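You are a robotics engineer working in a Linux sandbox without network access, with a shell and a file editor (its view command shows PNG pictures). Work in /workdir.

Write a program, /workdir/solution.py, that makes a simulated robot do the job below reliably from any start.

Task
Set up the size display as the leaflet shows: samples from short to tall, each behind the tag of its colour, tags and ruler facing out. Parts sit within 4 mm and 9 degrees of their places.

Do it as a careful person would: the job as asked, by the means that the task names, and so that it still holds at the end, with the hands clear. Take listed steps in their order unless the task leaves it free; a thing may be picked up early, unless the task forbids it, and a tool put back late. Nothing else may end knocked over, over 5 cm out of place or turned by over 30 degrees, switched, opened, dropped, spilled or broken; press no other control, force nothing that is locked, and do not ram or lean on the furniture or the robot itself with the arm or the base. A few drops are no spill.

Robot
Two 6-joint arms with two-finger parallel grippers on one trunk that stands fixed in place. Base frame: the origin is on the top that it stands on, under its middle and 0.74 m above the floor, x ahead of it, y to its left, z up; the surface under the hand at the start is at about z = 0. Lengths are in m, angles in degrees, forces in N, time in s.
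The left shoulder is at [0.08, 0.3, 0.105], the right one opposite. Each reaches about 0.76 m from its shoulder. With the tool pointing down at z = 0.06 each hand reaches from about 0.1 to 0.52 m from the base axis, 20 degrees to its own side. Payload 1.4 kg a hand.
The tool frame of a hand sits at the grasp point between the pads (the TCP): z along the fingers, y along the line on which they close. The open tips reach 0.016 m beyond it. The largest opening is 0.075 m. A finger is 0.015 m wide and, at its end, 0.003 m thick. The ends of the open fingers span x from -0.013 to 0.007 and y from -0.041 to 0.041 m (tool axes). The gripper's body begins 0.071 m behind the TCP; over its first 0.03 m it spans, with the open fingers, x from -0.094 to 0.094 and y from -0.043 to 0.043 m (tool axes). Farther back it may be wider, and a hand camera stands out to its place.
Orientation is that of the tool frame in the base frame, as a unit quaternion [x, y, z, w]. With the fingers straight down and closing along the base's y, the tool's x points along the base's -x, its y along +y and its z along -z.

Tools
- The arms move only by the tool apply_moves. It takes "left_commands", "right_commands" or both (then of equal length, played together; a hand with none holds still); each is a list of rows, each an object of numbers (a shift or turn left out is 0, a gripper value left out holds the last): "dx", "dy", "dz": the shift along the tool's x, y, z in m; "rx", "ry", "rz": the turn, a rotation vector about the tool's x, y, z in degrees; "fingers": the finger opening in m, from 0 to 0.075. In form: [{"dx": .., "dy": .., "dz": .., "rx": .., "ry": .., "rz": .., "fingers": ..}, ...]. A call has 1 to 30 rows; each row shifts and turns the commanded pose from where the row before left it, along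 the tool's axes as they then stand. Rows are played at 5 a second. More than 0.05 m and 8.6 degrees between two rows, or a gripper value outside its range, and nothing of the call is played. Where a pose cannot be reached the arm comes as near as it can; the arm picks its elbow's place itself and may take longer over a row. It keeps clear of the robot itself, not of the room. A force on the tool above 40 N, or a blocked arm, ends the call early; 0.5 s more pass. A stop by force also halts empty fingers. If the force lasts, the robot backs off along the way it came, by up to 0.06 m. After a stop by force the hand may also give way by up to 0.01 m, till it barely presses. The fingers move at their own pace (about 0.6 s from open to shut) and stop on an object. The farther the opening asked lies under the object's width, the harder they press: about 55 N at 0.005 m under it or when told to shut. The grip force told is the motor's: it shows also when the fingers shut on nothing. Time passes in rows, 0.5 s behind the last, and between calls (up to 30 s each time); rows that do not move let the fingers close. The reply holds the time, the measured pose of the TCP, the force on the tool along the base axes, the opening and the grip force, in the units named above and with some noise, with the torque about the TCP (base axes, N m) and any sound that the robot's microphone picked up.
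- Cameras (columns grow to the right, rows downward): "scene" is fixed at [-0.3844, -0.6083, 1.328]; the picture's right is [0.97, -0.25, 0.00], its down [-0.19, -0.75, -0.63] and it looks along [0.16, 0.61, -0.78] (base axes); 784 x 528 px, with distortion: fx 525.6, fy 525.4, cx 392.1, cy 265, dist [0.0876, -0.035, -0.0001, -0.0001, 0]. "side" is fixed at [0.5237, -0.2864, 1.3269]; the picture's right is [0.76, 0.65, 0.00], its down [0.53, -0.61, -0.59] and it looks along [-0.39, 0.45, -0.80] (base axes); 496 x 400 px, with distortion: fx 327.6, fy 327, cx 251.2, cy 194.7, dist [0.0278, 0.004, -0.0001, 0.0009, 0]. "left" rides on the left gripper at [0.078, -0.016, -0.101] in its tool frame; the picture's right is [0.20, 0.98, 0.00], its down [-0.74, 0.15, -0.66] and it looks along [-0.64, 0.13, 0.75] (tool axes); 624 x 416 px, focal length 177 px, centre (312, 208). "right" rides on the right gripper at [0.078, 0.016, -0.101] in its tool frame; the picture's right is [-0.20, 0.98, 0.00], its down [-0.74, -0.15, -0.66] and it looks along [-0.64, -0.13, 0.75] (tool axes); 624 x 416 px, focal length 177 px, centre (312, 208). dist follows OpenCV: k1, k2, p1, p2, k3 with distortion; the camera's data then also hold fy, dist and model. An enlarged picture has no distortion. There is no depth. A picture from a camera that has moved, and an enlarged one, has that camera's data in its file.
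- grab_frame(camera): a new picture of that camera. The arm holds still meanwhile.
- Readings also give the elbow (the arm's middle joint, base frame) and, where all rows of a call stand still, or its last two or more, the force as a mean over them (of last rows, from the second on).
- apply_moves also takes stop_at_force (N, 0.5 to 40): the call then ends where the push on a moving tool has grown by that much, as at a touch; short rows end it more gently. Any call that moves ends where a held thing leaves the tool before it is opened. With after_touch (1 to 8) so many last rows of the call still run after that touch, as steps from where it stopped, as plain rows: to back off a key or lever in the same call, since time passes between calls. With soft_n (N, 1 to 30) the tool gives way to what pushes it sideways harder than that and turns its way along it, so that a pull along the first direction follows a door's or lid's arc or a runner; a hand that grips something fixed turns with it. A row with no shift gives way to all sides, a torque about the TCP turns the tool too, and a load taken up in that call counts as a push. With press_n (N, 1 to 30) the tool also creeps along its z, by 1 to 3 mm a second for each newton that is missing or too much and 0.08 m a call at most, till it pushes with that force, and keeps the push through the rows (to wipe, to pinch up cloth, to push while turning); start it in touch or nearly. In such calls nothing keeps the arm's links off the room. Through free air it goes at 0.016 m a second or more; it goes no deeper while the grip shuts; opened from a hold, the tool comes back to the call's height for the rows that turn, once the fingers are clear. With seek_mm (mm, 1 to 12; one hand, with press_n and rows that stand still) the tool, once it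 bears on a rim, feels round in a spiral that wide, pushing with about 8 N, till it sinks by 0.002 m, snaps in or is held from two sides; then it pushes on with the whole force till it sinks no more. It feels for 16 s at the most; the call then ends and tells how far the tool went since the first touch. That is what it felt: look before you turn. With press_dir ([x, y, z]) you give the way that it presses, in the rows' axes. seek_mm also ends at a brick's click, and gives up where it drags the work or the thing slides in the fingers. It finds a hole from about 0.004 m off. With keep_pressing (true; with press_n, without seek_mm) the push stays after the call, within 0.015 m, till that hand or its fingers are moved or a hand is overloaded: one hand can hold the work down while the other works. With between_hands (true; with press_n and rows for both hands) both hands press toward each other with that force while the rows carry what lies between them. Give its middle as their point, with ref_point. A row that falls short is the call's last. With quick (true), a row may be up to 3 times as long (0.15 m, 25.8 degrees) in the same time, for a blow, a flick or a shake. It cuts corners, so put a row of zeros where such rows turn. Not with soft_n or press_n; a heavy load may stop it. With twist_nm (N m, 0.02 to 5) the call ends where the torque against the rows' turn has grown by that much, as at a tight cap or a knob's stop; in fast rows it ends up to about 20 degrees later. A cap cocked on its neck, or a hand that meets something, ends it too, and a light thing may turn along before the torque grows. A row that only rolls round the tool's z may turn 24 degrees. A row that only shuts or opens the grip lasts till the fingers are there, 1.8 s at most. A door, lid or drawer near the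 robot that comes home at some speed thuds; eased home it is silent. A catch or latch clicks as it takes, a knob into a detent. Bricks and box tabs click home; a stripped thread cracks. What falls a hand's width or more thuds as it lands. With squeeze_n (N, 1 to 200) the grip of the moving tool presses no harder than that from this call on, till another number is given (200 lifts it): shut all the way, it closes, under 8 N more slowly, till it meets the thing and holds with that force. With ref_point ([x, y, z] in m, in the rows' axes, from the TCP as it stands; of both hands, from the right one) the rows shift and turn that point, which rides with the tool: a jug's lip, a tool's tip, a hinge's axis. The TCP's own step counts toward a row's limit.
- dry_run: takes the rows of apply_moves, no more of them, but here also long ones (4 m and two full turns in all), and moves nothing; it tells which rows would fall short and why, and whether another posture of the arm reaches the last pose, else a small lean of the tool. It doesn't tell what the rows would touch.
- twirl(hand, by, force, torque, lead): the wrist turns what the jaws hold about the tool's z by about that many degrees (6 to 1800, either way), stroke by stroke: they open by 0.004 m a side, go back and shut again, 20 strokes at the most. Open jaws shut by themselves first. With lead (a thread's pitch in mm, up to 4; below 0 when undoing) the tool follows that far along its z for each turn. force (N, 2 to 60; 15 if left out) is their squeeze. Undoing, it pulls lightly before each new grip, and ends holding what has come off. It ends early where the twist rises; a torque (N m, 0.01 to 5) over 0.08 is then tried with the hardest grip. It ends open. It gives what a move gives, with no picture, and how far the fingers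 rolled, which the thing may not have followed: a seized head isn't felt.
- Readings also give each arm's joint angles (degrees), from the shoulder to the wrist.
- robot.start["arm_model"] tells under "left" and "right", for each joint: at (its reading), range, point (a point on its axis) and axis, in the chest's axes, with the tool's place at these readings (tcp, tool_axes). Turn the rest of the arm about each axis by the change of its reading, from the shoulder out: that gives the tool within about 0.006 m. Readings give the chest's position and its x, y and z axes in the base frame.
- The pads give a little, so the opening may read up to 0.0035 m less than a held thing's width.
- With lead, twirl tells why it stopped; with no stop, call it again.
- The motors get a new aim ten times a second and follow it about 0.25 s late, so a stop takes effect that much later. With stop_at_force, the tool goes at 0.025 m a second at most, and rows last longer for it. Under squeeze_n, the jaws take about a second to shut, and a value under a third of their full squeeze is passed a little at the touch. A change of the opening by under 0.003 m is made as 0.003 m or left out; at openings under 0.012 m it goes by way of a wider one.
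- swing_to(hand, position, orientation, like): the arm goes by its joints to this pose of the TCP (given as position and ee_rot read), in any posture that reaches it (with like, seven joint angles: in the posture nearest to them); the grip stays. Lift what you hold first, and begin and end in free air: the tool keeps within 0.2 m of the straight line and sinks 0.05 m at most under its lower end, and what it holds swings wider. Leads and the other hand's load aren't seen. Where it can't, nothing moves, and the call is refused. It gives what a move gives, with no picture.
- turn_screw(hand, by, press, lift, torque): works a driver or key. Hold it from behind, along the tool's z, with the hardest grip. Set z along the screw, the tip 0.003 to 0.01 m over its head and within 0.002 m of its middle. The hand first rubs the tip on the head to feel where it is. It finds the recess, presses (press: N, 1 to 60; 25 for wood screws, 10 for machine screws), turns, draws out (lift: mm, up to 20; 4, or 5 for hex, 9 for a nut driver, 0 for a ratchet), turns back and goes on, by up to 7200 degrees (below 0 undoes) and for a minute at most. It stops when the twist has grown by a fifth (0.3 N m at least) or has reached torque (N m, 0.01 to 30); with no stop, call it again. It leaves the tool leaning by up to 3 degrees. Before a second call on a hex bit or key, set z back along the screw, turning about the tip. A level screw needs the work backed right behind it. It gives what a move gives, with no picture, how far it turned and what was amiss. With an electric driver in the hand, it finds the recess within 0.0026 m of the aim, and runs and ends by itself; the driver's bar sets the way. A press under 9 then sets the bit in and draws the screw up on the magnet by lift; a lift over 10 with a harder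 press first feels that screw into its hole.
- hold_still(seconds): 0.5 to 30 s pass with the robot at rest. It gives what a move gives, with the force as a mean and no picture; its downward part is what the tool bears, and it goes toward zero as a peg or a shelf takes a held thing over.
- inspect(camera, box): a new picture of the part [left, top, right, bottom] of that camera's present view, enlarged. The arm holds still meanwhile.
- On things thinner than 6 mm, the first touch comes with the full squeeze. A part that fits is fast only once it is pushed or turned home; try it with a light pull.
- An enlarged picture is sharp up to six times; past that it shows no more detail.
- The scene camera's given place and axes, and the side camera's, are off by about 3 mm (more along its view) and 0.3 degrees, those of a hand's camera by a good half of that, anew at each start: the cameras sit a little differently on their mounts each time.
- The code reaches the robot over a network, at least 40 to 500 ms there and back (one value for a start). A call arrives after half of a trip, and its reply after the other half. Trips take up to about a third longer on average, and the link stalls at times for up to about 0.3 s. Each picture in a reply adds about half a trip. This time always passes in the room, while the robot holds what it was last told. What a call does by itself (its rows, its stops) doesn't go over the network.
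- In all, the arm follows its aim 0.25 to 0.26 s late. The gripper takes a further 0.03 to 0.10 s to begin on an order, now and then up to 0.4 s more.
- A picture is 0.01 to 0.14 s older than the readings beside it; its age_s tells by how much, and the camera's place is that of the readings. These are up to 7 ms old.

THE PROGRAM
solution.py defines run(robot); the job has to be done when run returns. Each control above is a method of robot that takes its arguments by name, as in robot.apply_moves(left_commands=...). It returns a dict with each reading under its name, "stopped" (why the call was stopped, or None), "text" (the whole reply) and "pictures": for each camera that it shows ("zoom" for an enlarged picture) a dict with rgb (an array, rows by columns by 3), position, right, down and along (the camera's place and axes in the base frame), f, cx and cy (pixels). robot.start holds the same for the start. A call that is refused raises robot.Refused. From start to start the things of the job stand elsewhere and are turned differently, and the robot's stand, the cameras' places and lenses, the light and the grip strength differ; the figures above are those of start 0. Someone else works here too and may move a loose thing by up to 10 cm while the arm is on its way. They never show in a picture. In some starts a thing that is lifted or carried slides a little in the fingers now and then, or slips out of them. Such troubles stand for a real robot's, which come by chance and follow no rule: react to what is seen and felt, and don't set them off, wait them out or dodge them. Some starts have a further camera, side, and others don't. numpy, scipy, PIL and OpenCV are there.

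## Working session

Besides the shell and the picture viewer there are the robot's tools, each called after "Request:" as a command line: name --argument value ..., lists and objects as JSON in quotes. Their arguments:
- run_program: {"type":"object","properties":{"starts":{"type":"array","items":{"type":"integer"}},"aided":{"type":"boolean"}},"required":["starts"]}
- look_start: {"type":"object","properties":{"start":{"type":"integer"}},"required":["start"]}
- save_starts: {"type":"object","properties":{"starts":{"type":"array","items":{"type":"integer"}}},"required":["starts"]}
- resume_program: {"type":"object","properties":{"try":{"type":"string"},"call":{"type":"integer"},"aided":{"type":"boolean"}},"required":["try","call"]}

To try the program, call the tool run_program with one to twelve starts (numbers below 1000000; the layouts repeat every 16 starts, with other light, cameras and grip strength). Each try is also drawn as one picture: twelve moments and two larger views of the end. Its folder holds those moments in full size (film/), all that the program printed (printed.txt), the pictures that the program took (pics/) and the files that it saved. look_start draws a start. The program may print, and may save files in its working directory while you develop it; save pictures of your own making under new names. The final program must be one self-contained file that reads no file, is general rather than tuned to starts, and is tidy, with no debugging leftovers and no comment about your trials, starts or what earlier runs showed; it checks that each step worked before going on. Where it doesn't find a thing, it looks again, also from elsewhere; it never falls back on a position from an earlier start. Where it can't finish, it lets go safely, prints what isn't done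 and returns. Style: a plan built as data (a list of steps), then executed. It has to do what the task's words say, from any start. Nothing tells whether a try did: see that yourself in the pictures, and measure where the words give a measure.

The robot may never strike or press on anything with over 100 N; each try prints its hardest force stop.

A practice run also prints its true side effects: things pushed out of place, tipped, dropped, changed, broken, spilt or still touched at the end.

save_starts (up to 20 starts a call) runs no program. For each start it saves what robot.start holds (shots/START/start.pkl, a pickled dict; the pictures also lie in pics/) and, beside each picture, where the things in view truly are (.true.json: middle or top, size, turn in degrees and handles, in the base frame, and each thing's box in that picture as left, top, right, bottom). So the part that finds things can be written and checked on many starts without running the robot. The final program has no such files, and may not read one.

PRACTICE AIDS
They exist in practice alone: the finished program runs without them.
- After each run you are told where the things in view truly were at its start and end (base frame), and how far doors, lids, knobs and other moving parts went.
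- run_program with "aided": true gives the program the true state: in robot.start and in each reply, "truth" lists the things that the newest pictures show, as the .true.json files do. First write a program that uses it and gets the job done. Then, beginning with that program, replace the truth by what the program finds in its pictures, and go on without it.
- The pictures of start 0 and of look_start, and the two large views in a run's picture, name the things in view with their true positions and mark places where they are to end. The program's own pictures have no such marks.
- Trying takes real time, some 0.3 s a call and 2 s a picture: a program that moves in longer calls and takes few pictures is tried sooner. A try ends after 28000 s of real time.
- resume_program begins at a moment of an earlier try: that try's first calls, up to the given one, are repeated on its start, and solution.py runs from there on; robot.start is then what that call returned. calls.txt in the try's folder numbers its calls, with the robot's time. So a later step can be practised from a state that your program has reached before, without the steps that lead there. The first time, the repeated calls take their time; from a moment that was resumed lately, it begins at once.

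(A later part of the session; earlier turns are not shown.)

```bash
cd /workdir; cat src/55_scene.py src/60_planner.py
```

```text
# ---------------------------------------------------------------- the scene

FOOTPRINTS = [Thing("arm's foot", Shape([Block(74, 204, 0, 12, DARK)]), shift(0.06, 0.3 * side)) for side in SIDES.values()]
FOOTPRINTS.append(Thing("mast's foot", Shape([Rod(62, 0, 70, DARK)]), np.eye(4)))
CLUTTER_CELL = 2 * CELL
BENCH = Thing("bench", None, np.eye(4))
SURE = 0.5      # the merit of a fit that needs no second look


@dataclass
class Seat:
    """Where a part's foot is to rest, in the frame of a holder, and how deep that lies."""
    holder: Thing
    local: np.ndarray
    depth: float

    @property
    def pose(self):
        return self.holder.pose @ self.local

    def has(self, part):
        off = inv(self.pose) @ part.pose
        askew = np.abs(np.angle(np.exp(1j * heading(off) * part.shape.turns))) / max(part.shape.turns, 1)
        return norm(off[:2, 3]) < 3.5 * MM and abs(off[Z, 3]) < 3 * MM and max(lean(off), askew) < 7 * DEG


class Scene:
    """Where the things of the job are, and how far each point is from everything else on the bench."""

    def __init__(self, arms, views, board):
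        self.arms = arms
        self.board = Thing("display board", BOARD, board)
        self.things = [self.board]
        self.doubts = []      # parts that were only glimpsed
        self.wide = [view for view in views if view.f < 200]
        self.things += find_leaflets(self.wide, self.things)
        self.find_rack(views)
        self.find_loose_parts(views)
        self.map_clutter()

    def others(self, *things):
        return [thing for thing in self.things if thing not in things]

    def like(self, shape):
        return [thing for thing in self.things if thing.shape is shape]

    def holder_of(self, part):
        """What a part stands in, if anything."""
        foot = part.pose[:3, 3] + UP * 3 * MM
        holders = [thing for thing in self.others(part) if part.shape.holds and thing.distance(foot) < 0]
        return max(holders, key=lambda thing: thing.pose[Z, 3], default=None)

    def depth_of(self, part):
        holder = self.holder_of(part)
        return holder.pose[Z, 3] + holder.shape.height - part.pose[Z, 3] if holder else 0.0

    def with_contents(self, holder):
        inside = [thing for thing in self.others(holder) if self.holder_of(thing) is holder]
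        return [holder] + [thing for inner in inside for thing in self.with_contents(inner)]

    def move(self, holder, pose):
        """Give a thing a new pose, along with whatever stands in it."""
        change = pose @ inv(holder.pose)
        for thing in self.with_contents(holder):
            thing.pose = change @ thing.pose

    def find_rack(self, views):
        """The rack, with the ruler and the tags in it."""
        def likeness(shape, pose):
            x, y, z = np.meshgrid(np.linspace(-13, 13, 5), [-3, 0, 3], np.linspace(0.55, 0.98, 6) * shape.height / MM)
            return votes(views, apply(pose, np.stack([x, y, z], -1).reshape(-1, 3) * MM), shape.colour).mean()

        lit = BROWN | RED | PURPLE | YELLOW | ORANGE | TEAL | BLUE
        top = GRID + UP * RACK.height
        image = np.minimum(votes(views, top, lit), 3 * ndimage.uniform_filter(votes(views, top, BROWN), 7))
        pose = best_oblong(image, RACK)
        pose = max(pose, pose @ turn(Z, np.pi), key=lambda end: likeness(RULER, end @ RACK_SEATS[0]))
        things = [Thing("tag rack", RACK, pose), Thing("ruler", RULER, pose @ RACK_SEATS[0])]
        for _ in range(3):
            scores = np.array([[likeness(shape, pose @ seat) for seat in RACK_SEATS[1:]] for shape in TAGS.values()])
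            things[2:] = [Thing(f"{name}'s tag", shape, things[0].pose @ RACK_SEATS[1 + k])
                          for (name, shape), k in zip(TAGS.items(), linear_sum_assignment(-scores)[1])]
            seen = settle(Group(things), views, pose, self.things, yaw=2 * DEG)
            print("  rack", scores.max(1).round(2), round(seen.support, 2), seen.count, untwist(inv(pose) @ seen.pose) / U)  # dbg
            pose = seen.pose
        if seen.support > 0.3:
            self.things += things
            self.move(things[0], pose)

    def free(self, *ignore):
        """The cells of GRID on which no known thing stands."""
        return np.min([thing.distance(GRID + UP * 0.005) for thing in self.others(*ignore) + FOOTPRINTS], axis=0) > 5 * MM

    def find_loose_parts(self, views):
        free = self.free() & (np.min([norm(GRID - arm.foot[:3, 3]) for arm in self.arms], axis=0) < 0.68)
        near = norm(GRID - self.board.pose[:3, 3]) < 0.38
        tray = settle(TRAY, views, best_oblong(votes(views, GRID + UP * TRAY.height, BROWN) * (free & near), TRAY),
                      self.things, yaw=2 * DEG)
        in_tray = np.zeros_like(free)
        if tray.support > 0.4:
            self.things.append(Thing("tray", TRAY, tray.pose))
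            in_tray = self.things[-1].distance(GRID + UP * 0.01) < 0
        print("  tray", round(tray.support, 2))  # dbg
        for name, shape, count in [(*sample, 1) for sample in SAMPLES.items()] + [("plinth", PLINTH, len(PLACES))]:
            fits = search(shape, views, np.eye(4), self.things, free & ~in_tray, 2 * count + 3)
            fits += search(shape, views, shift(z=5 * MM), self.things, in_tray, 1) if count == 1 else []
            fits.sort(key=merit, reverse=True)
            print("  ", name, [round(merit(f), 2) for f in fits])  # dbg
            for rank, seen in enumerate(fits):
                (self.things if rank < count and merit(seen) > SURE else self.doubts).append(Thing(name, shape, seen.pose))

    def map_clutter(self):
        """Whatever else stands about: space counts as taken up to where rays to the bare bench pass."""
        ground = GRID[::2, ::2]
        known = np.min([thing.distance(ground + UP * 0.005) for thing in self.things + FOOTPRINTS], axis=0) < 14 * MM
        backdrop = np.full(known.shape, WOOD)
        for leaflet in self.like(LEAFLET):
            local = apply(inv(leaflet.pose @ inv(LEAFLET_LEAN)), ground)
            known |= (np.abs(local[..., X]) < 0.225) & (local[..., Y] > -0.02) & (local[..., Y] < 0.2)
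            backdrop[(np.abs(local[..., X]) < 0.225) & (np.abs(local[..., Y]) < 0.08)] |= PRINT
        self.taken = np.zeros(ground.shape[:2] + (50,), bool)
        column = ~known & (ground[..., X] > -0.03)
        for level in range(27):
            agree, asked = tally(self.wide, ground[column] + UP * level * CLUTTER_CELL, backdrop[column])
            column[column] = agree < np.clip(0.2 * asked, 0.9, 1.9)
            self.taken[..., level] = column
        self.keep_clutter(True)

    def keep_clutter(self, cells):
        self.taken &= ndimage.binary_opening(self.taken[..., 0] & cells, np.ones((2, 2)))[..., None]
        self.clutter = (ndimage.distance_transform_edt(~self.taken) - 0.5).astype(np.float32) * CLUTTER_CELL

    def clutter_distance(self, points):
        cells = np.moveaxis((points - GRID[0, 0]) / CLUTTER_CELL, -1, 0)
        return ndimage.map_coordinates(self.clutter, cells, order=1, mode="nearest")

    def open_spots(self, count=4):
        """Seats on the bare bench, with much room round them and within easy reach."""
        ground = GRID[::2, ::2].reshape(-1, 3)
        room = np.min([thing.distance(ground + UP * 0.01) for thing in self.things] + [self.clutter_distance(ground)], axis=0)
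        reach = np.min([np.abs(norm((ground - arm.foot[:3, 3])[:, :2]) - 0.3) for arm in self.arms], axis=0)
        worth = np.minimum(room, 0.07) - 0.2 * reach - 0.05 * norm(ground - self.board.pose[:3, 3]) - (ground[:, X] < 0.12)
        seats = []
        for _ in range(count):
            best = ground[worth.argmax()]
            seats.append(Seat(BENCH, shift(*best), 0.0))
            worth[norm(ground - best) < 0.1] = -np.inf
        return seats

    def find_again(self, thing, views, radius):
        """Search these views for a thing within the radius of where it was; tells whether it is there."""
        group = self.with_contents(thing)
        others = self.others(*group)
        near = norm(GRID - thing.pose[:3, 3] * [1, 1, 0]) < radius
        if thing.shape.holds:
            fits = search(thing.shape, views, np.eye(4), others, near & self.free(*group))
            fits.append(settle(thing.shape, views, thing.pose, others))
        else:
            colours = reduce(int.__or__, [member.shape.colour for member in group])
            near = norm(GRID - thing.pose[:3, 3] * [1, 1, 0]) < radius + thing.shape.radius
            pose = best_oblong(votes(views, GRID + UP * thing.shape.height, colours) * (near & self.free(*group)), thing.shape)
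            fits = [settle(Group(group), views, way, others, yaw=2 * DEG) for way in (pose, pose @ turn(Z, np.pi), thing.pose)]
        seen = max(fits, key=merit)
        print("  again", thing.name, [round(merit(f), 2) for f in fits], untwist(inv(thing.pose) @ seen.pose) / U)  # dbg
        if merit(seen) < SURE:
            return False
        self.move(thing, seen.pose)
        if thing not in self.things:
            self.things.append(thing)
        self.keep_clutter(thing.distance(GRID[::2, ::2] + UP * 0.005) > 14 * MM)
        return True
# ---------------------------------------------------------------- keeping clear

# Balls (x, y, z, radius) that cover the upper arm, the forearm and the wrist, each in its own frame.
ARM_BALLS = [np.array(balls) * MM for balls in (
    [(x, 0, z, 29) for z in range(60, 280, 30) for x in (-8, 16)],
    [(0, 0, 0, 40), (25, 0, 35, 36)] + [(x, 0, 60, 34) for x in range(55, 250, 32)],
    [(0, 0, 0, 38), (0, 0, -74, 34), (38, 0, -74, 35), (25, 0, -35, 32)])]
# For a finger: z, some x, the radius, and how far the middle lies behind the pad (mm).
FINGER_BALLS = [(13, (1, 6), 3, 1.5), (3, (-9, -2, 5), 3.5, 2), (-9, (-19, -6, 5), 4.5, 3), (-22, (-30, -12, 3), 7, 6),
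                (-37, (-46, -28, -12, 2), 10, 9), (-58, (-86, -65, -44, -23, -2), 14, 13)]
BODY_BALLS = ([(x, y, -84, 16) for x in (-80, -61, -42, -23, -4) for y in (-28, 0, 28)]
              + [(-44, 0, z, 36) for z in (-115, -150, -185)])
CAMERA_BALLS = [(15, -3, -115, 14), (40, -8, -115, 15), (60, -13, -113, 15), (80, -18, -112, 22)]     # left hand
FIXTURES = [Thing("mast", Shape([Rod(30, 0, 900, 0), Rod(55, 0, 100, 0)]))] + [
    Thing("arm's foot", Shape([Block(90, 230, 0, 30, 0)]), shift(0.06, 0.3 * side)) for side in SIDES.values()]
FIXTURES[0].pose = np.eye(4)
LEAST_GAP, TRAVEL_GAP = 2 * MM, 22 * MM
JOINT_REACH = np.array([0.35, 0.35, 0.3, 0.22, 0.17, 0.1])      # how far a turn of each joint moves the hand
RANDOM = np.random.default_rng(0)


def joint_distance(a, b):
    return norm((a - b) * JOINT_REACH)


def nearest_ways(ways, targets):
    """For each target, the way whose last stop is nearest to it, and that stop."""
    stops = np.array([way[-1] for way in ways])
    nearest = joint_distance(targets[:, None], stops).argmin(1)
    return [ways[k] for k in nearest], stops[nearest]


def hand_balls(side, opening):
    fingers = [(x, s * (opening / 2 / MM + behind), z, radius)
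               for z, xs, radius, behind in FINGER_BALLS for x in xs for s in (-1, 1)]
    return np.vstack([fingers, BODY_BALLS, np.multiply(CAMERA_BALLS, [1, side, 1, 1])]) * MM


class Room:
    """The space in which an arm moves while the other is parked, with its fingers at some opening and perhaps a load."""

    def __init__(self, scene, arm, opening, load=None, ignore=()):
        self.scene, self.arm, self.opening = scene, arm, opening
        self.hand = hand_balls(arm.side, opening)
        if load is not None:
            self.hand = np.vstack([self.hand, np.pad(load, ((0, 0), (0, 1)))])
        self.things = scene.others(*ignore)
        for other in (other for other in scene.arms if other is not arm):
            upper, fore, _, tool = other.true_links(other.parked)
            self.things += [Thing("arm", UPPER_ARM, upper, 15 * MM), Thing("arm", FOREARM, fore @ shift(0.12), 15 * MM),
                            Thing("arm", Shape([Block(220, 100, -250, 20, 0)]), tool, 15 * MM),
                            Thing("arm", Shape([Rod(70, -105, 45, 0)]), other.foot, 15 * MM)]

    def gaps(self, q):
        """For each joint position, the gaps to the bench, the clutter, the robot itself and each thing."""
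        groups = ARM_BALLS + [self.hand]
        centres = np.concatenate([apply(frame, balls[:, :3]) for frame, balls in zip(self.arm.true_links(q), groups)], 1)
        radii = np.concatenate([balls[:, 3] for balls in groups])
        gaps = [(centres[..., Z] - radii).min(1), (self.scene.clutter_distance(centres) - radii).min(1),
                np.minimum(self.own_gap(q), self.own_gap(q + self.arm.error[OFFSET]))]
        gaps += [joint_distance(q, barred) - 10 * MM for barred in self.arm.barred]
        for thing in self.things:
            corners = apply(thing.pose, thing.shape.corners)
            middle = corners.mean(0)
            near = norm(centres - middle) < norm(corners - middle).max() + 0.08
            gap = np.ones(near.shape)
            if near.any():
                gap[near] = thing.distance(centres[near])
            gaps.append((gap - radii).min(1) - thing.berth)
        return np.stack(gaps, -1)

    def own_gap(self, q):
        """The shapes of the robot are drawn with room to spare, so the hand may enter them a little."""
        upper, _, _, tool = links(q)
        frames = [(UPPER_ARM, upper @ shift(0.004)), (SHOULDER, turn(Z, q[:, 0]) @ shift(0.016))]
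        frames += [(thing.shape, inv(self.arm.foot) @ thing.pose) for thing in FIXTURES]
        return 5 * MM + np.min([(shape.distance(apply(inv(frame) @ tool, self.hand[:, :3])) - self.hand[:, 3]).min(1)
                                for shape, frame in frames], axis=0)

    def risk(self, q):
        """A cost that grows as gaps narrow and joints near their ends; infinite where the arm can't be."""
        flat = q.reshape(-1, 6)
        cost = np.full(len(flat), np.inf)
        reached = np.isfinite(flat).all(-1)
        if reached.any():
            gaps = self.gaps(flat[reached])
            ends = np.exp(-np.minimum(flat - LOWEST, HIGHEST - flat)[reached] / (3 * DEG)).sum(-1)
            cost[reached] = np.where(gaps.min(-1) > LEAST_GAP, np.exp(-np.maximum(gaps, 0) / (6 * MM)).sum(-1) + ends, np.inf)
        return cost.reshape(q.shape[:-1])

    def route(self, goal):
        """Joint positions that lead to the goal. Trees of random steps grow from both ends till they meet."""
        ends = np.array([self.arm.read, goal])
        tips, tight = self.arm.tool(ends)[:, :3, 3], self.gaps(ends).min(-1) - 1.5 * MM

        def progress(a, b):
            """How much of each step from a to b is clear; only near the ends may the gaps be narrow."""
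            counts = (joint_distance(a, b) / (9 * MM)).astype(int) + 2
            step, t = np.repeat(np.arange(len(a)), counts), np.concatenate([np.arange(1, n + 1) / n for n in counts])
            q = a[step] + t[:, None] * (b - a)[step]
            away = norm(self.arm.tool(q)[:, None, :3, 3] - tips)
            blocked = self.gaps(q).min(-1) < np.minimum(TRAVEL_GAP, (tight + 0.15 * away).min(-1))
            share = np.ones(len(a))
            np.minimum.at(share, step[blocked], (t - 1 / counts[step])[blocked])
            return share

        def shortened(way):
            first, second = np.triu_indices(len(way), 1)
            cost = np.zeros((len(way),) * 2)
            cost[first, second] = (joint_distance(way[first], way[second]) + 0.02) * (
                (progress(way[first], way[second]) == 1) | (second == first + 1))
            before, kept = dijkstra(cost, indices=0, return_predecessors=True)[1], [len(way) - 1]
            while kept[0]:
                kept.insert(0, before[kept[0]])
            return way[kept]

        if progress(ends[:1], ends[1:])[0] == 1:
            return ends[1:]
        trees = [[ends[:1]], [ends[1:]]]      # each entry is the way from the tree's end to one of its tips
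        for attempt in range(40):
            own, other = trees[attempt % 2], trees[1 - attempt % 2]
            targets = ends[0] + np.clip(RANDOM.uniform(-0.3, 1.3, (30, 1)), 0, 1) * (goal - ends[0])
            targets += RANDOM.normal(size=(30, 6)) * min(0.03 + 0.008 * attempt, 0.2) / JOINT_REACH
            targets = np.clip(targets, LOWEST + 2 * DEG, HIGHEST - 2 * DEG)
            ways, starts = nearest_ways(own, targets)
            share = progress(starts, targets)
            grown = [np.vstack([way, start + t * (0.8 if t < 1 else 1) * (target - start)])
                     for way, start, target, t in zip(ways, starts, targets, share) if t > 0]
            if not grown:
                continue
            own += grown
            reached = np.array([way[-1] for way in grown])
            ways, starts = nearest_ways(other, reached)
            joined = [np.vstack([a, b[::-1]]) for a, b, t in zip(grown, ways, progress(reached, starts)) if t == 1]
            if joined:
                way = shortened(min(joined, key=lambda way: joint_distance(way[:-1], way[1:]).sum())[::1 - attempt % 2 * 2])
                return shortened(np.insert(way, range(1, len(way)), (way[:-1] + way[1:]) / 2, axis=0))[1:]
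        raise Failed(f"the {self.arm.hand} arm has no clear way")

    def go(self, goal, pace=1.0):
        if np.isnan(goal).any():
            raise Failed(f"the {self.arm.hand} arm cannot reach")
        return self.arm.travel(self.route(goal), pace)

    def vantage(self, points, near, far, used=()):
        """A roomy joint position, unlike the used ones, from which the camera has a slanting view of the points."""
        middle, count = points.mean(0), 3000
        spots = middle + RANDOM.uniform([-far, -far, 0.05], [far, far, 0.22], (count, 3))
        q = self.arm.solve(standing(*spots.T[:2], RANDOM.uniform(-np.pi, np.pi, count), spots[:, Z])
                           @ turn(Y, RANDOM.uniform(-55, 35, count) * DEG) @ TOOL_DOWN)
        q = q[np.isfinite(q).all(-1) & (spots[:, X] > 0.03)]
        cameras = self.arm.tool(q) @ self.arm.mount()
        rays = middle - cameras[:, :3, 3]
        slant, ahead = np.arccos(-unit(rays)[:, Z]), np.sum(unit(rays) * cameras[:, :3, Z], -1)
        q = q[(norm(rays) > near) & (norm(rays) < far) & (slant > 25 * DEG) & (slant < 58 * DEG) & (ahead > 0.75)][:120]
        best = (0.0, None)
        for position in q[self.gaps(q).min(-1) > 30 * MM] if len(q) else ():
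            view = View(self.arm, q=position)
            seen = view.inside(view.project(points), 10) & ~view.hidden(points, self.things)
            fresh = min([joint_distance(position, other) for other in used] + [0.3])
            best = max(best, (seen.mean() ** 2 * fresh, position), key=lambda pair: pair[0])
        return best[1]


def line(tool, way, count=5):
    """Tool frames from this one on along a straight way."""
    return shift(*np.linspace(np.zeros(3), way, count).T) @ tool


# ---------------------------------------------------------------- choosing a grip

PAD = shift(z=6 * MM)       # the middle of the pads' touch, in the tool's frame
TIP = np.array([(0, 0, 16), (8, 0, 16), (-13, 0, 3)]) * MM
SPARE = 16 * MM             # how much wider than a part the fingers open
HOVER = 16 * MM             # how high over its holder a part comes and goes
INSET = 4.5 * MM            # how far from a seat's wall a leaning part comes down, and how deep it dips


@dataclass
class Grip:
    arm: Arm
    tool: np.ndarray        # the tool's frame in the part's
    width: float
    cost: float = 0.0

    def is_shut_on_part(self):
        return abs(self.arm.width - self.width + 1 * MM) < min(4 * MM, self.width / 2)


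def variants(shape):
    """The turns about its axis that leave a part looking the same."""
    count = shape.turns or 24
    return turn(Z, np.arange(count) * 2 * np.pi / count)


@cache
def grips_of(shape):
    """Tool frames for holding a part, the part's width between the pads for each, and how awkward it is."""
    yaws = np.arange(0, 360, 90) if shape.turns == 1 else [0]
    rows = []
    for height, yaw, tilt in itertools.product(shape.holds, yaws, range(-80, 81, 8)):
        tool = turn(Z, yaw * DEG) @ turn(Y, -tilt * DEG) @ TOOL_DOWN @ inv(PAD)
        tool[Z, 3] += height * MM - apply(tool, TIP)[:, Z].min()
        width = 2 * (0.1 - shape.distance(apply(tool @ PAD, [0, 0.1, 0])))
        by_edges = shape.turns == 1 and yaw % 180 == 90
        balls = hand_balls(1, width + SPARE)
        if (shape.distance(apply(tool, balls[:, :3])) - balls[:, 3]).min() > 5 * MM:
            rows.append((tool, round(width, 4), (tilt / 70) ** 2 + by_edges))
    return [np.array(column) for column in zip(*rows)]


def way_out(scene, arm, part, pose, tool, width):
    """The risk of the best straight way for the open hand to leave a part at this pose, and that way."""
    room, best = Room(scene, arm, width + SPARE, ignore=[part]), (np.inf, None)
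    part = Thing(part.name, part.shape, pose)
    room.things.append(part)
    shut = hand_balls(arm.side, 0.0)
    across = unit(tool[:3, X] * [1, 1, 0])
    for way in (-tool[:3, Z], UP, unit(UP + across), unit(UP - across), across, -across):
        for length in (0.03, 0.045, 0.06, 0.08):
            if (part.distance(apply(tool, shut[:, :3]) + way * length) - shut[:, 3]).min() > 12 * MM:
                risks = room.risk(arm.solve(line(tool, way * length)))
                best = min(best, (risks.mean() + 2 * risks[-1] + 3 * length, way * length), key=lambda pair: pair[0])
                break
    return best


def view_cost(tools, arm, pose):
    """The hand's camera should see a place neither from the side nor from straight above."""
    slant = np.arccos(unit((tools @ arm.mount())[..., :3, 3] - pose[:3, 3])[..., Z])
    return (np.maximum(slant - 55 * DEG, 0) / (20 * DEG)) ** 2 + (np.maximum(20 * DEG - slant, 0) / (30 * DEG)) ** 2


def station_costs(scene, arm, part, pose, depth, tools, widths):
    """What it costs to hold a part at this pose and to lift it from there, for each grip and variant."""
    frames = pose @ variants(part.shape) @ tools[:, None]
    q = arm.solve(np.stack([frames, shift(z=depth + HOVER) @ frames]))
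    q[:, ~np.isfinite(q).all((0, -1))] = np.nan
    costs = np.zeros(frames.shape[:2])
    for width in np.unique(widths):
        alike = widths == width
        costs[alike] = Room(scene, arm, width + SPARE, ignore=[part]).risk(q[:, alike]).sum(0)
    return costs + view_cost(frames, arm, pose)


@dataclass
class Entry:
    """A leaning way into a seat: the toe, the lowest point of the part's foot, dips in first and is drawn to the wall."""
    seat: Seat
    toe: np.ndarray
    inset: np.ndarray       # how far from the wall the toe comes down
    slant: np.ndarray       # the lean, as a rotation vector

    def pose(self, height, inset=1.0):
        """The leaning part's pose, with the toe at this height over the seat's rim."""
        toe = self.toe + inset * self.inset + UP * (self.seat.depth + height)
        return self.seat.pose @ twist(np.r_[toe, self.slant]) @ shift(*-self.toe)


def entries_of(shape, seat):
    """The ways to lean a part into a seat, each with a cost that grows as the lean gets smaller."""
    foot = shape.solids[0]
    if not shape.turns:
        return [(Entry(seat, out * foot.radius, -out * INSET, np.cross(UP, out) * slope * DEG), cost)
                for slope, cost in ((18, 0), (13, 0.4), (8, 1)) for out in Rod.spokes(np.arange(8) * np.pi / 4)]
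    if shape.turns == 4:
        return [(Entry(seat, out * foot.half, -out * INSET, np.cross(UP, out) * slope * DEG), cost)
                for slope, cost in ((9, 0), (6, 0.4), (4, 1)) for out in np.array(list(itertools.product((-1, 1), (-1, 1), [0])))]
    return [(Entry(seat, out * foot.half, -out * INSET, np.cross(UP, out) * slope * DEG), cost)
            for slope, cost in ((13, 0), (10, 0.4), (7, 1.2)) for out in np.array([(-1, 0, 0), (1, 0, 0)])]


def choose_entry(scene, part, grip, seat, turns):
    """The cost of the best entry with the part in one of these turns about its axis, and that entry."""
    entries, costs = zip(*(pair for turned in turns
                           for pair in entries_of(part.shape, Seat(seat.holder, seat.local @ turned, seat.depth))))
    tools = np.array([[entry.pose(HOVER), entry.pose(-INSET, 0), entry.seat.pose] for entry in entries]) @ grip.tool
    q = grip.arm.solve(tools)
    q[~np.isfinite(q).all((1, 2))] = np.nan
    skin = part.shape.skin[part.shape.skin[:, Z] > seat.depth + 8 * MM]
    room = Room(scene, grip.arm, grip.width, apply(inv(grip.tool), skin), [part])
    costs = costs + room.risk(q).mean(1) + view_cost(tools[:, 0], grip.arm, seat.pose)
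    return costs.min(), entries[costs.argmin()]


def choose_grip(scene, part, start, seat):
    """The best grip for carrying a part from a station (a pose and a depth) to a seat, or None."""
    tools, widths, awkward = grips_of(part.shape)
    options = []
    for arm in scene.arms:
        first, last = (station_costs(scene, arm, part, *station, tools, widths) for station in (start, (seat.pose, seat.depth)))
        costs = first + (last.min(1) + awkward)[:, None]
        for k, variant in zip(*np.unravel_index(np.argsort(costs, None)[:40], costs.shape)):
            options.append((costs[k, variant], arm, k, variant, last[k].argmin()))
    grips = []
    for cost, arm, k, *turned in sorted(options, key=lambda option: option[0]):
        if np.isinf(cost) or len(grips) == 6:
            break
        first, last = variants(part.shape)[turned]
        grip = Grip(arm, first @ tools[k], widths[k], cost)
        grip.cost += way_out(scene, arm, part, start[0], start[0] @ grip.tool, grip.width)[0]
        grip.cost += way_out(scene, arm, part, seat.pose, seat.pose @ last @ tools[k], grip.width)[0]
        if np.isfinite(grip.cost):
            grip.cost += choose_entry(scene, part, grip, seat, [last @ inv(first)])[0]
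        if np.isfinite(grip.cost):
            grips.append(grip)
    return min(grips, key=lambda grip: grip.cost, default=None)
```

```bash
cd /workdir; cat src/70_worker.py src/80_plan.py dev/hook.py build.py
```

```text
# ---------------------------------------------------------------- the skills

def around(thing, room):
    """The corners of a box round a thing."""
    return np.vstack([apply(thing.pose, thing.shape.corners) + room * np.array(way) for way in np.vstack([np.eye(3), -np.eye(3)])])


@dataclass
class Load:
    """A part that is in a hand, and the seat that it is meant for."""
    part: Thing
    grip: Grip
    seat: Seat


class Worker:
    def __init__(self, robot):
        self.arms = [Arm(robot, hand) for hand in SIDES]
        self.scene, self.views, self.load = None, [], None
        self.arm = self.arms[0]     # the one that is out over the bench
        self.placed = []

    def survey(self):
        """Sweep the bench with both cameras, learn the arms' errors from the board, and find the things."""
        for arm in self.arms:
            up = arm.solve(shift(z=0.03) @ arm.tool())
            arm.travel([up if np.isfinite(up).all() else arm.read, raised(arm.read[0] / DEG)], fingers=0.012)
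        for arm in self.arms:
            views = []
            for way in (1, -1):
                for yaw in range(-80, 101, 30)[::way]:
                    arm.travel([raised(yaw * arm.side, -15 * way * arm.side, 90 * way * arm.side)])
                    views.append(look(arm))
                    views += [View(arm, arm.robot.inspect(camera=arm.hand, box=[left, 0, left + 312, 208])["pictures"]["zoom"])
                              for left in (0, 312)]
            arm.travel([arm.parked])
            arm.gains = whiteness([view.rgb for view in views[::3]])
            self.views += views
        self.scene = Scene(self.arms, self.views, find_board(self.views))

    def calibrate(self):
        """Look at the board from postures like those of the work, and set the arms' errors and the scene right."""
        board = self.scene.board
        top = apply(board.pose, [row[0] for row in BOARD.rims[::5]])
        for arm in self.arms[::-1]:
            self.views += [look(arm, around(board, 0.01)) for _ in self.walk_round(arm, top, 0.17, 0.3, 7)]
        things = self.scene.others(board)
        pose = calibrate(self.views, board.pose, 10 * MM, things=things)
        self.scene = Scene(self.arms, self.views, calibrate(self.views, pose, 4 * MM, things=things))

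    def room(self, arm):
        if self.load and self.load.grip.arm is arm:
            return Room(self.scene, arm, arm.width, apply(inv(self.load.grip.tool), self.load.part.shape.skin))
        return Room(self.scene, arm, arm.opening)

    def park(self, arm):
        if joint_distance(arm.read, arm.parked) > 0.02:
            self.room(arm).go(arm.parked)

    def use(self, arm):
        if arm is not self.arm:
            self.park(self.arm)
            self.arm = arm

    def walk_round(self, arm, points, near, far, count):
        """Stop at several places from which the arm's camera sees these points."""
        self.use(arm)
        room, used = self.room(arm), []
        for _ in range(count):
            q = room.vantage(points, near, far, used)
            if q is not None:
                used.append(q)
                with suppress(Failed):
                    room.go(q)
                    yield

    def seek(self, thing, radius):
        """Look for a thing round the place where it was, from several sides; tells whether it is found."""
        middle = apply(thing.pose, thing.shape.corners.mean(0))
        ring = middle + Rod.spokes(np.arange(8) * np.pi / 4) * (radius + thing.shape.radius)
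        arm = self.load.grip.arm if self.load else min(self.arms, key=lambda arm: norm(arm.foot[:3, 3] - middle))
        views = []
        for _ in self.walk_round(arm, np.vstack([middle, (middle + ring) / 2]), 0.16 + radius / 2, 0.26 + radius / 2, 5):
            views.append(look(arm, np.vstack([ring, around(thing, 0.01)])))
            if len(views) >= 3 and self.scene.find_again(thing, views, radius):
                return True
        return False

    def settle_doubts(self):
        """Take a closer look at the glimpses of parts that are still missing."""
        while self.scene.doubts:
            part = self.scene.doubts.pop(0)
            if len(self.scene.like(part.shape)) < (len(PLACES) if part.shape is PLINTH else 1):
                self.seek(part, 0.03)

    def in_hand(self):
        if not self.load:
            return []
        self.load.part.pose = self.load.grip.arm.tool() @ inv(self.load.grip.tool)
        return [self.load.part]

    def relocate(self, thing, view, reach=10 * MM, tilt=0.4 * DEG):
        """Correct the pose of a resting thing and its contents by a near view; gives how far it was off."""
        group = [inner for inner in self.scene.with_contents(thing) if inner is thing or inner.shape.height < 0.05]
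        spread = sliding(thing.pose, reach, 6 * DEG if thing.shape.turns else 1e-4, 3 * MM, tilt)
        seen = fit(Group(group), [view], thing.pose, spread, self.scene.others(*group) + self.in_hand(), reach, lenient=True)
        print("   see", thing.name, round(seen.support, 2), seen.count, untwist(inv(thing.pose) @ seen.pose) / U)  # dbg
        if seen.support < 0.5 or seen.count < 12:
            raise Lost(thing)
        off = norm(seen.pose[:3, 3] - thing.pose[:3, 3])
        self.scene.move(thing, seen.pose)
        return off

    def measure_grip(self, view):
        """Correct how the part sits in the hand."""
        part, grip = self.load.part, self.load.grip
        held, best = inv(grip.tool), 0.25
        for slid in (1, 3):
            spread = spread_in(held, [2 * MM * slid, 1 * MM, 2 * MM * slid, 0.6 * DEG, 1.5 * DEG * slid ** 2, 0.8 * DEG])
            seen = fit(part.shape, [view], view.tool @ held, spread, self.scene.things, 6 * MM * slid, lenient=True)
            print("   held", round(seen.support, 2), seen.count, untwist(inv(view.tool) @ seen.pose @ inv(held)) / U)  # dbg
            if seen.support > best + 0.15:
                grip.tool, best = inv(seen.pose) @ view.tool, seen.support
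            if best > 0.8:
                break

    def take(self, part, grip, seat):
        arm, opening = grip.arm, grip.width + SPARE
        holder = self.scene.holder_of(part)
        self.use(arm)
        if arm.opening > opening:
            arm.set_fingers(opening)
        for _ in range(3):
            tool = part.pose @ grip.tool
            way = way_out(self.scene, arm, part, part.pose, tool, grip.width)[1]
            if way is None:
                raise Failed(f"no room to take the {part.name}")
            self.room(arm).go(arm.solve(shift(*way) @ tool))
            if arm.opening < opening:
                arm.set_fingers(opening)
            if holder and part.shape.turns == 1:
                off = self.relocate(holder, look(arm))
                self.relocate(holder, look(arm, around(part, 0.05)), 4 * MM)
            else:
                off = self.relocate(part, look(arm, around(part, 0.025)))
            if off < 7 * MM:
                break
        tool, depth = part.pose @ grip.tool, self.scene.depth_of(part)
        arm.glide(shift(*way * 0.75) @ tool)
        arm.glide(shift(*way * 0.08) @ tool)
        arm.home_in(tool, PAD[:3, 3], 1.5 * MM)
        print("   land", untwist(inv(tool) @ arm.tool()) / U)  # dbg
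        arm.set_fingers(0)
        print("   width", arm.width / MM, grip.width / MM)  # dbg
        if not grip.is_shut_on_part():
            arm.set_fingers(opening)
            arm.glide(shift(*way) @ tool)
            raise Lost(part)
        grip.tool = grip.tool @ twist(untwist(inv(tool) @ arm.tool()) * [1, 0, 1, 0, 1, 0])     # the pads square up the rest
        self.scene.things.remove(part)
        self.load = Load(part, grip, seat)
        self.lift(depth + HOVER)
        self.measure_grip(look(arm, around(self.in_hand()[0], 0.012)))

    def lift(self, height):
        self.arm.glide(shift(z=height) @ self.arm.tool(self.arm.read))

    def sight(self, seat):
        """Measure the seat's holder and the part in the hand in one picture."""
        place = Thing("seat", PLINTH, seat.pose)
        view = look(self.arm, np.vstack([around(self.in_hand()[0], 0.008), around(place, 0.04)]))
        self.measure_grip(view)
        self.relocate(seat.holder, view, 5 * MM)

    def insert(self):
        """Dip the part's toe into the seat, draw it to the wall, stand the part up there and press it home. Gives its pose."""
        part, grip, arm = self.load.part, self.load.grip, self.arm
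        cost, entry = choose_entry(self.scene, part, grip, self.load.seat, variants(part.shape))
        if np.isinf(cost):
            raise Failed(f"no room to set the {part.name} in")
        seat = entry.seat
        print("  entry", round(cost, 2), entry.toe / MM, entry.slant / DEG, "in tool", unit(entry.inset) @ grip.tool[:3, :3])  # dbg
        for _ in range(3):
            self.room(arm).go(arm.solve(entry.pose(HOVER) @ grip.tool))
            if self.relocate(seat.holder, look(arm), 12 * MM) < 8 * MM:
                break
        self.sight(seat)
        arm.glide(entry.pose(5 * MM) @ grip.tool)
        self.sight(seat)
        toe = apply(inv(grip.tool), entry.toe)
        wall = apply(entry.pose(0, 0), entry.toe)
        toward = -seat.pose[:3, :3] @ entry.inset / INSET
        across = seat.pose[:3, Y] if part.shape.turns == 1 else unit(toward)

        def off():
            return apply(arm.tool(), toe) - wall

        def dbg(tag):  # dbg
            print("    ", tag, off() @ seat.pose[:3, :3] / MM, untwist(inv(seat.pose) @ arm.tool() @ inv(grip.tool))[3:] / DEG, (arm.aim - arm.read) / DEG)  # dbg

        arm.home_in(entry.pose(1.5 * MM) @ grip.tool, toe, 0.7 * MM)
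        dbg("over")  # dbg
        arm.nudge(toe, -UP * (off()[Z] + INSET + 0.5 * MM))
        dbg("dip ")  # dbg
        for force in (0.8, 1.6, 2.4, 3.2):
            if off()[Z] < -2.5 * MM:
                break
            arm.sway(toe, force * across)
            dbg("sway")  # dbg
        if off()[Z] > -2.5 * MM:
            raise Failed(f"the {part.name} missed its seat")
        arm.nudge(toe, (1 - off() @ toward / (toward @ toward * MM)) * MM * toward - UP * np.clip(off()[Z] + INSET, 0, 0.5 * MM))
        dbg("wall")  # dbg
        arm.sway(toe, 0.2 * across, 0.9 * toward)
        dbg("push")  # dbg
        home = seat.pose @ grip.tool
        arm.glide(shift(z=max(seat.depth + off()[Z] - 3 * MM, 0)) @ home, 0.015, toe, 1.1 * toward - 2 * UP)
        dbg("up  ")  # dbg
        arm.glide(home, 0.015, toe, -4 * UP)
        dbg("home")  # dbg
        for _ in range(2):
            if off()[Z] + seat.depth > 2 * MM:
                arm.wiggle(toe, -2 * UP)
                dbg("wigg")  # dbg
        if off()[Z] + seat.depth > 3.5 * MM:
            raise Failed(f"the {part.name} did not go in")
        return seat.pose

    def set_down(self):
        """Stand the part on the bare bench. Gives its pose."""
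        part, grip, seat, arm = self.load.part, self.load.grip, self.load.seat, self.arm
        costs = station_costs(self.scene, arm, part, seat.pose, 0.0, grip.tool[None], np.array([grip.width]))[0]
        if np.isinf(costs.min()):
            raise Failed(f"no room to set the {part.name} down")
        pose = seat.pose @ variants(part.shape)[costs.argmin()]
        self.room(arm).go(arm.solve(shift(z=HOVER) @ pose @ grip.tool))
        self.measure_grip(look(arm, around(self.in_hand()[0], 0.012)))
        arm.glide(pose @ grip.tool, 0.015, inv(grip.tool)[:3, 3], -3 * UP)
        return standing(*self.in_hand()[0].pose[:2, 3], heading(pose))

    def release(self, pose):
        """Let go of the part at this pose and look how it stands."""
        part, grip, holder, arm = self.load.part, self.load.grip, self.load.seat.holder, self.arm
        part.pose = pose
        arm.play([arm.read, arm.read])
        arm.set_fingers(grip.width + SPARE)
        self.load = None
        tool = arm.tool(arm.read)
        way = way_out(self.scene, arm, part, part.pose, shift(z=2 * MM) @ tool, grip.width)[1]
        arm.glide(shift(*UP * 0.03 if way is None else way) @ tool, 0.05)
        view = look(arm, around(part, 0.04))
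        self.scene.things.append(part)
        if holder is not BENCH:
            self.relocate(holder, view, 5 * MM)
        self.relocate(part, view, 4 * MM, 3 * DEG)

    def stops_for(self, part, seat):
        """Seats in which a part can wait while the hand takes a new grip."""
        if part.shape.turns != 1:
            return self.scene.open_spots()
        seats = [seat] + [Seat(rack, local, RACK.height - local[Z, 3]) for rack in self.scene.like(RACK)
                          for local in (RACK_SEATS[:1] if part.shape is RULER else RACK_SEATS[1:])]
        return [Seat(stop.holder, stop.local @ turn(Z, yaw), stop.depth) for stop in seats for yaw in (0, np.pi)
                if all(norm((stop.pose - thing.pose)[:3, 3]) > 0.01 for thing in self.scene.others(part, stop.holder))]

    def choose(self, shape, seat):
        """The part of this shape to take next, the grip, and where to take it: to the seat or to a stop on the way."""
        parts = [part for part in self.scene.like(shape) if part not in self.placed]
        starts = [(part, (part.pose, self.scene.depth_of(part))) for part in parts]
        moves = [(grip.cost, part, grip, seat) for part, start in starts if (grip := choose_grip(self.scene, part, start, seat))]
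        for part, start in () if moves else starts:
            for stop in self.stops_for(part, seat):
                if (second := choose_grip(self.scene, part, (stop.pose, stop.depth), seat)) and (
                        first := choose_grip(self.scene, part, start, stop)):
                    moves.append((first.cost + second.cost, part, first, stop))
        if not moves:
            raise Failed("it is out of reach" if parts else "it was not found")
        return min(moves, key=lambda move: move[0])[1:]

    def recover(self, trouble):
        """Get clear after something went wrong, and find what is lost."""
        lost = trouble.thing if isinstance(trouble, Lost) else None
        if self.load and not self.load.grip.is_shut_on_part():
            lost, self.load = self.in_hand()[0], None
        if self.load:
            rim = self.load.seat.pose[Z, 3] + self.load.seat.depth
            self.lift(max(rim + HOVER - self.in_hand()[0].pose[Z, 3], 0))
        if lost and not self.seek(lost, 0.13) and lost.shape.holds and lost in self.scene.things:
            self.scene.things.remove(lost)

    def put_aside(self):
        """Stand whatever is in the hand on the bench."""
        for seat in self.scene.open_spots():
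            if self.load:
                with suppress(Failed):
                    self.load.seat = seat
                    self.release(self.set_down())

    def set_up(self, shape, seat):
        """Get a part of this shape into the seat, in several attempts if need be."""
        trouble = None
        for _ in range(8):
            try:
                if trouble:
                    print("  TROUBLE", trouble)  # dbg
                    self.recover(trouble)
                if not self.load:
                    if found := [part for part in self.scene.like(shape) if seat.has(part)]:
                        found[0].pose = seat.pose
                        self.placed.append(found[0])
                        return
                    move = self.choose(shape, seat)
                    print("  take", move[0].name, move[0].pose[:3, 3] / MM, move[1].arm.hand, round(move[1].cost, 2), round(lean(move[1].tool @ TOOL_DOWN) / DEG), round(move[1].width / MM), move[2] is seat)  # dbg
                    self.take(*move)
                self.release(self.insert() if self.load.seat.depth else self.set_down())
                trouble = None
            except Failed as failure:
                trouble = failure
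        with suppress(Failed):
            self.recover(None)
        self.put_aside()
        raise Failed(trouble or "it does not stay in its place")
# ---------------------------------------------------------------- the plan

@dataclass
class Step:
    """A part, and its place on the board: x and y, and the heights of the seat's floor and rim (mm)."""
    what: str
    shape: Shape
    x: float
    y: float
    floor: float
    rim: float

    def seat(self, board):
        return Seat(board, shift(self.x * MM, self.y * MM, self.floor * MM), (self.rim - self.floor) * MM)


PLAN = ([Step(f"plinth {k + 1}", PLINTH, x, 20, 20, 28) for k, x in enumerate(PLACES)]
        + [Step(name, shape, x, 20, 30, 48) for (name, shape), x in zip(SAMPLES.items(), PLACES)]
        + [Step("ruler", RULER, RULER_PLACE, 20, 8, 28)]
        + [Step(f"{name}'s tag", shape, x, -40, 16, 28) for (name, shape), x in zip(TAGS.items(), PLACES)])


def run(robot):
    worker = Worker(robot)
    worker.survey()
    worker.calibrate()
    worker.settle_doubts()
    for step in PLAN:
        print("STEP", step.what)  # dbg
        try:
            worker.set_up(step.shape, step.seat(worker.scene.board))
        except Failed as failure:
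            print(f"Not done: the {step.what}, as {failure}")
            if worker.load:
                break
    worker.park(worker.arm)
import pickle as _pickle, traceback as _tb, builtins as _b, sys as _sys
_TR=[];_NOW=[0]
def print(*a):
    s=' '.join(map(str,a));_TR.append('%d '%_NOW[0]+s)
    if s.startswith('Not done'): _b.print(s)
class _Logger:
    def __init__(s, robot):
        s.r, s.start, s.Refused, s.log = robot, robot.start, robot.Refused, []
        s.keep('start', {}, robot.start)
    def keep(s, name, kw, reply):
        r = {k: v for k, v in reply.items() if k != 'text' or name in ('dry_run',) or kw.get('press_n') or reply.get('stopped')}
        r['pictures'] = {c: {k: v for k, v in p.items() if k != 'rgb'} for c, p in reply.get('pictures', {}).items()}
        s.log.append((name, kw, r));_NOW[0]=len(s.log)-1
    def __getattr__(s, name):
        def call(**kw):
            try: reply = getattr(s.r, name)(**kw)
            except s.Refused as e:
                s.log.append((name, kw, dict(refused=str(e)))); raise
            s.keep(name, kw, reply); return reply
        return call
_fit=fit;NOTES=[];_FITS=[]
def _nm(shape): return ([k for k,s in ALLSHAPES.items() if s is shape]+[None])[0]
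def fit(shape,views,pose,spread,things=(),reach=.008,slack=0.0,lenient=False):
    f=_fit(shape,views,pose,spread,things,reach,slack,lenient)
    who=_sys._getframe(1).f_code.co_name
    if len(views)==1 and who not in('calibrate','settle','<genexpr>','find_board'):
        v=views[0];nm=[(_nm(m.shape),m.pose) for m in shape.members] if isinstance(shape,Group) else _nm(shape)
        if nm: _FITS.append(dict(call=_NOW[0],who=who,shape=nm,start=pose,pose=f.pose,spread=spread,reach=reach,lenient=lenient,support=f.support,count=f.count,hand=v.arm.hand,q=v.q,pull=v.pull,width=v.width,error=v.arm.error.copy(),gains=v.arm.gains,
            things=[(_nm(t.shape),t.pose) for t in things if _nm(t.shape)]))
    return f
ALLSHAPES=dict(board=BOARD,rack=RACK,tray=TRAY,leaflet=LEAFLET,plinth=PLINTH,ruler=RULER,**SAMPLES,**{k+' tag':s for k,s in TAGS.items()})
_run = run
def run(robot):
    np.set_printoptions(precision=1,suppress=True,linewidth=170)
    L = _Logger(robot)
    try: _run(L)
    except Exception: print(_tb.format_exc()[-1500:]);_b.print(_tb.format_exc()[-200:])
    finally:
        _pickle.dump(L.log, open('log.pkl', 'wb')); _pickle.dump(NOTES, open('notes.pkl', 'wb')); _pickle.dump(_FITS, open('fits.pkl', 'wb')); open('trace.txt','w').write('\n'.join(_TR)+'\n')
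        _b.print('troubles',sum('TROUBLE' in t for t in _TR))
#!/usr/bin/env python3
"""build.py [dev-file ...]: lib.py = src/*; solution.py = src/* (+ dev files appended)"""
import glob,sys
src='\n\n'.join(open(f).read() for f in sorted(glob.glob('/workdir/src/*.py')))
open('/workdir/lib.py','w').write(src)
open('/workdir/solution.py','w').write(src+''.join('\n\n'+open(f).read() for f in sys.argv[1:]))
print(src.count('\n'),'lines')
```

```bash
cd /workdir; cat dev/t_lead.py; ls dev runs | head -150; cat tmp/all.txt
```

```text
from load import *
for d in sys.argv[1:]:
  for h in ('left','right'):
    M=moves('/workdir/runs/'+d,h);R=[[] for _ in range(6)]
    for m in M:
        A=m['aims']
        if len(A)<6 or m['r']['stopped'] or m['q'][0]!=m['q'][0]: continue
        tool=links(m['q'])[-1]
        if tool[2,3]+.105<.075: continue
        g=np.r_[0,weight_torques(m['q']),0]
        for j in range(6):
            s=np.sign(m['q'][j]-m['q0'][j]);tail=np.diff(A[-6:,j])
            if abs(m['q'][j]-m['q0'][j])>3*DEG and (tail*s>-1e-6).all(): R[j].append((s,g[j],(A[-1,j]-m['q'][j])/DEG))
    if len(R[0])<25: continue
    o=[]
    for j in range(6):
        s,g,l=np.array(R[j]).T;X=np.c_[np.ones_like(s),s] if j in(0,5) else np.c_[np.ones_like(s),s,g-g.mean(),s*(abs(g)-abs(g).mean())]
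        c=np.linalg.lstsq(X,l,rcond=None)[0];o.append(' '.join('%.2f'%x for x in c)+' ±%.2f'%(1.48*np.median(abs(l-X@c)))+('(g%.1f)'%g.mean() if j in(1,2,3) else ''))
    print(d[-2:],h[0],' | '.join(o))
dev:
dry.py
dry2.py
ed.py
exp1.py
exp2.py
exp3.py
hook.py
load.py
mon.sh
selfcol.py
sf.py
sf2.py
survey.py
t_all.py
t_cal.py
t_cb.py
t_col.py
t_dist.py
t_fake.py
t_img.py
t_k.py
t_lag.py
t_lead.py
t_leaf.py
t_one.py
t_ortho.py
t_plan.py
t_print.py
t_prof.py
t_rack.py
t_rack2.py
t_re.py
t_scene.py
t_see.py
t_short.py
t_still.py
t_tr.py
t_why.py
t_why2.py
t_why3.py
t_why4.py
tb.py
tr.py

runs:
002_start1
003_start0
004_start1
005_start1
006_start0
006_start12
006_start17
006_start18
006_start5
007_start1
008_start12
009_start20
010_start32
010_start33
010_start34
010_start35
010_start37
010_start38
010_start39
010_start40
011_start36
011_start41
011_start42
011_start43
011_start44
011_start45
011_start46
011_start47
012_start8
013_start8
014_start48
014_start49
014_start57
014_start61
015_start49
015_start57
015_start61
015_start62
016_start0
016_start1
017_start64
017_start65
017_start70
017_start73
018_start82
018_start83
018_start85
018_start86
018_start88
018_start91
018_start82 pli 74,60,47,73,76/37 key 78/0 pil 90/30 mat 94/26 mon 87/12 pen 71/26 rack 1 leaf 3 20s
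```

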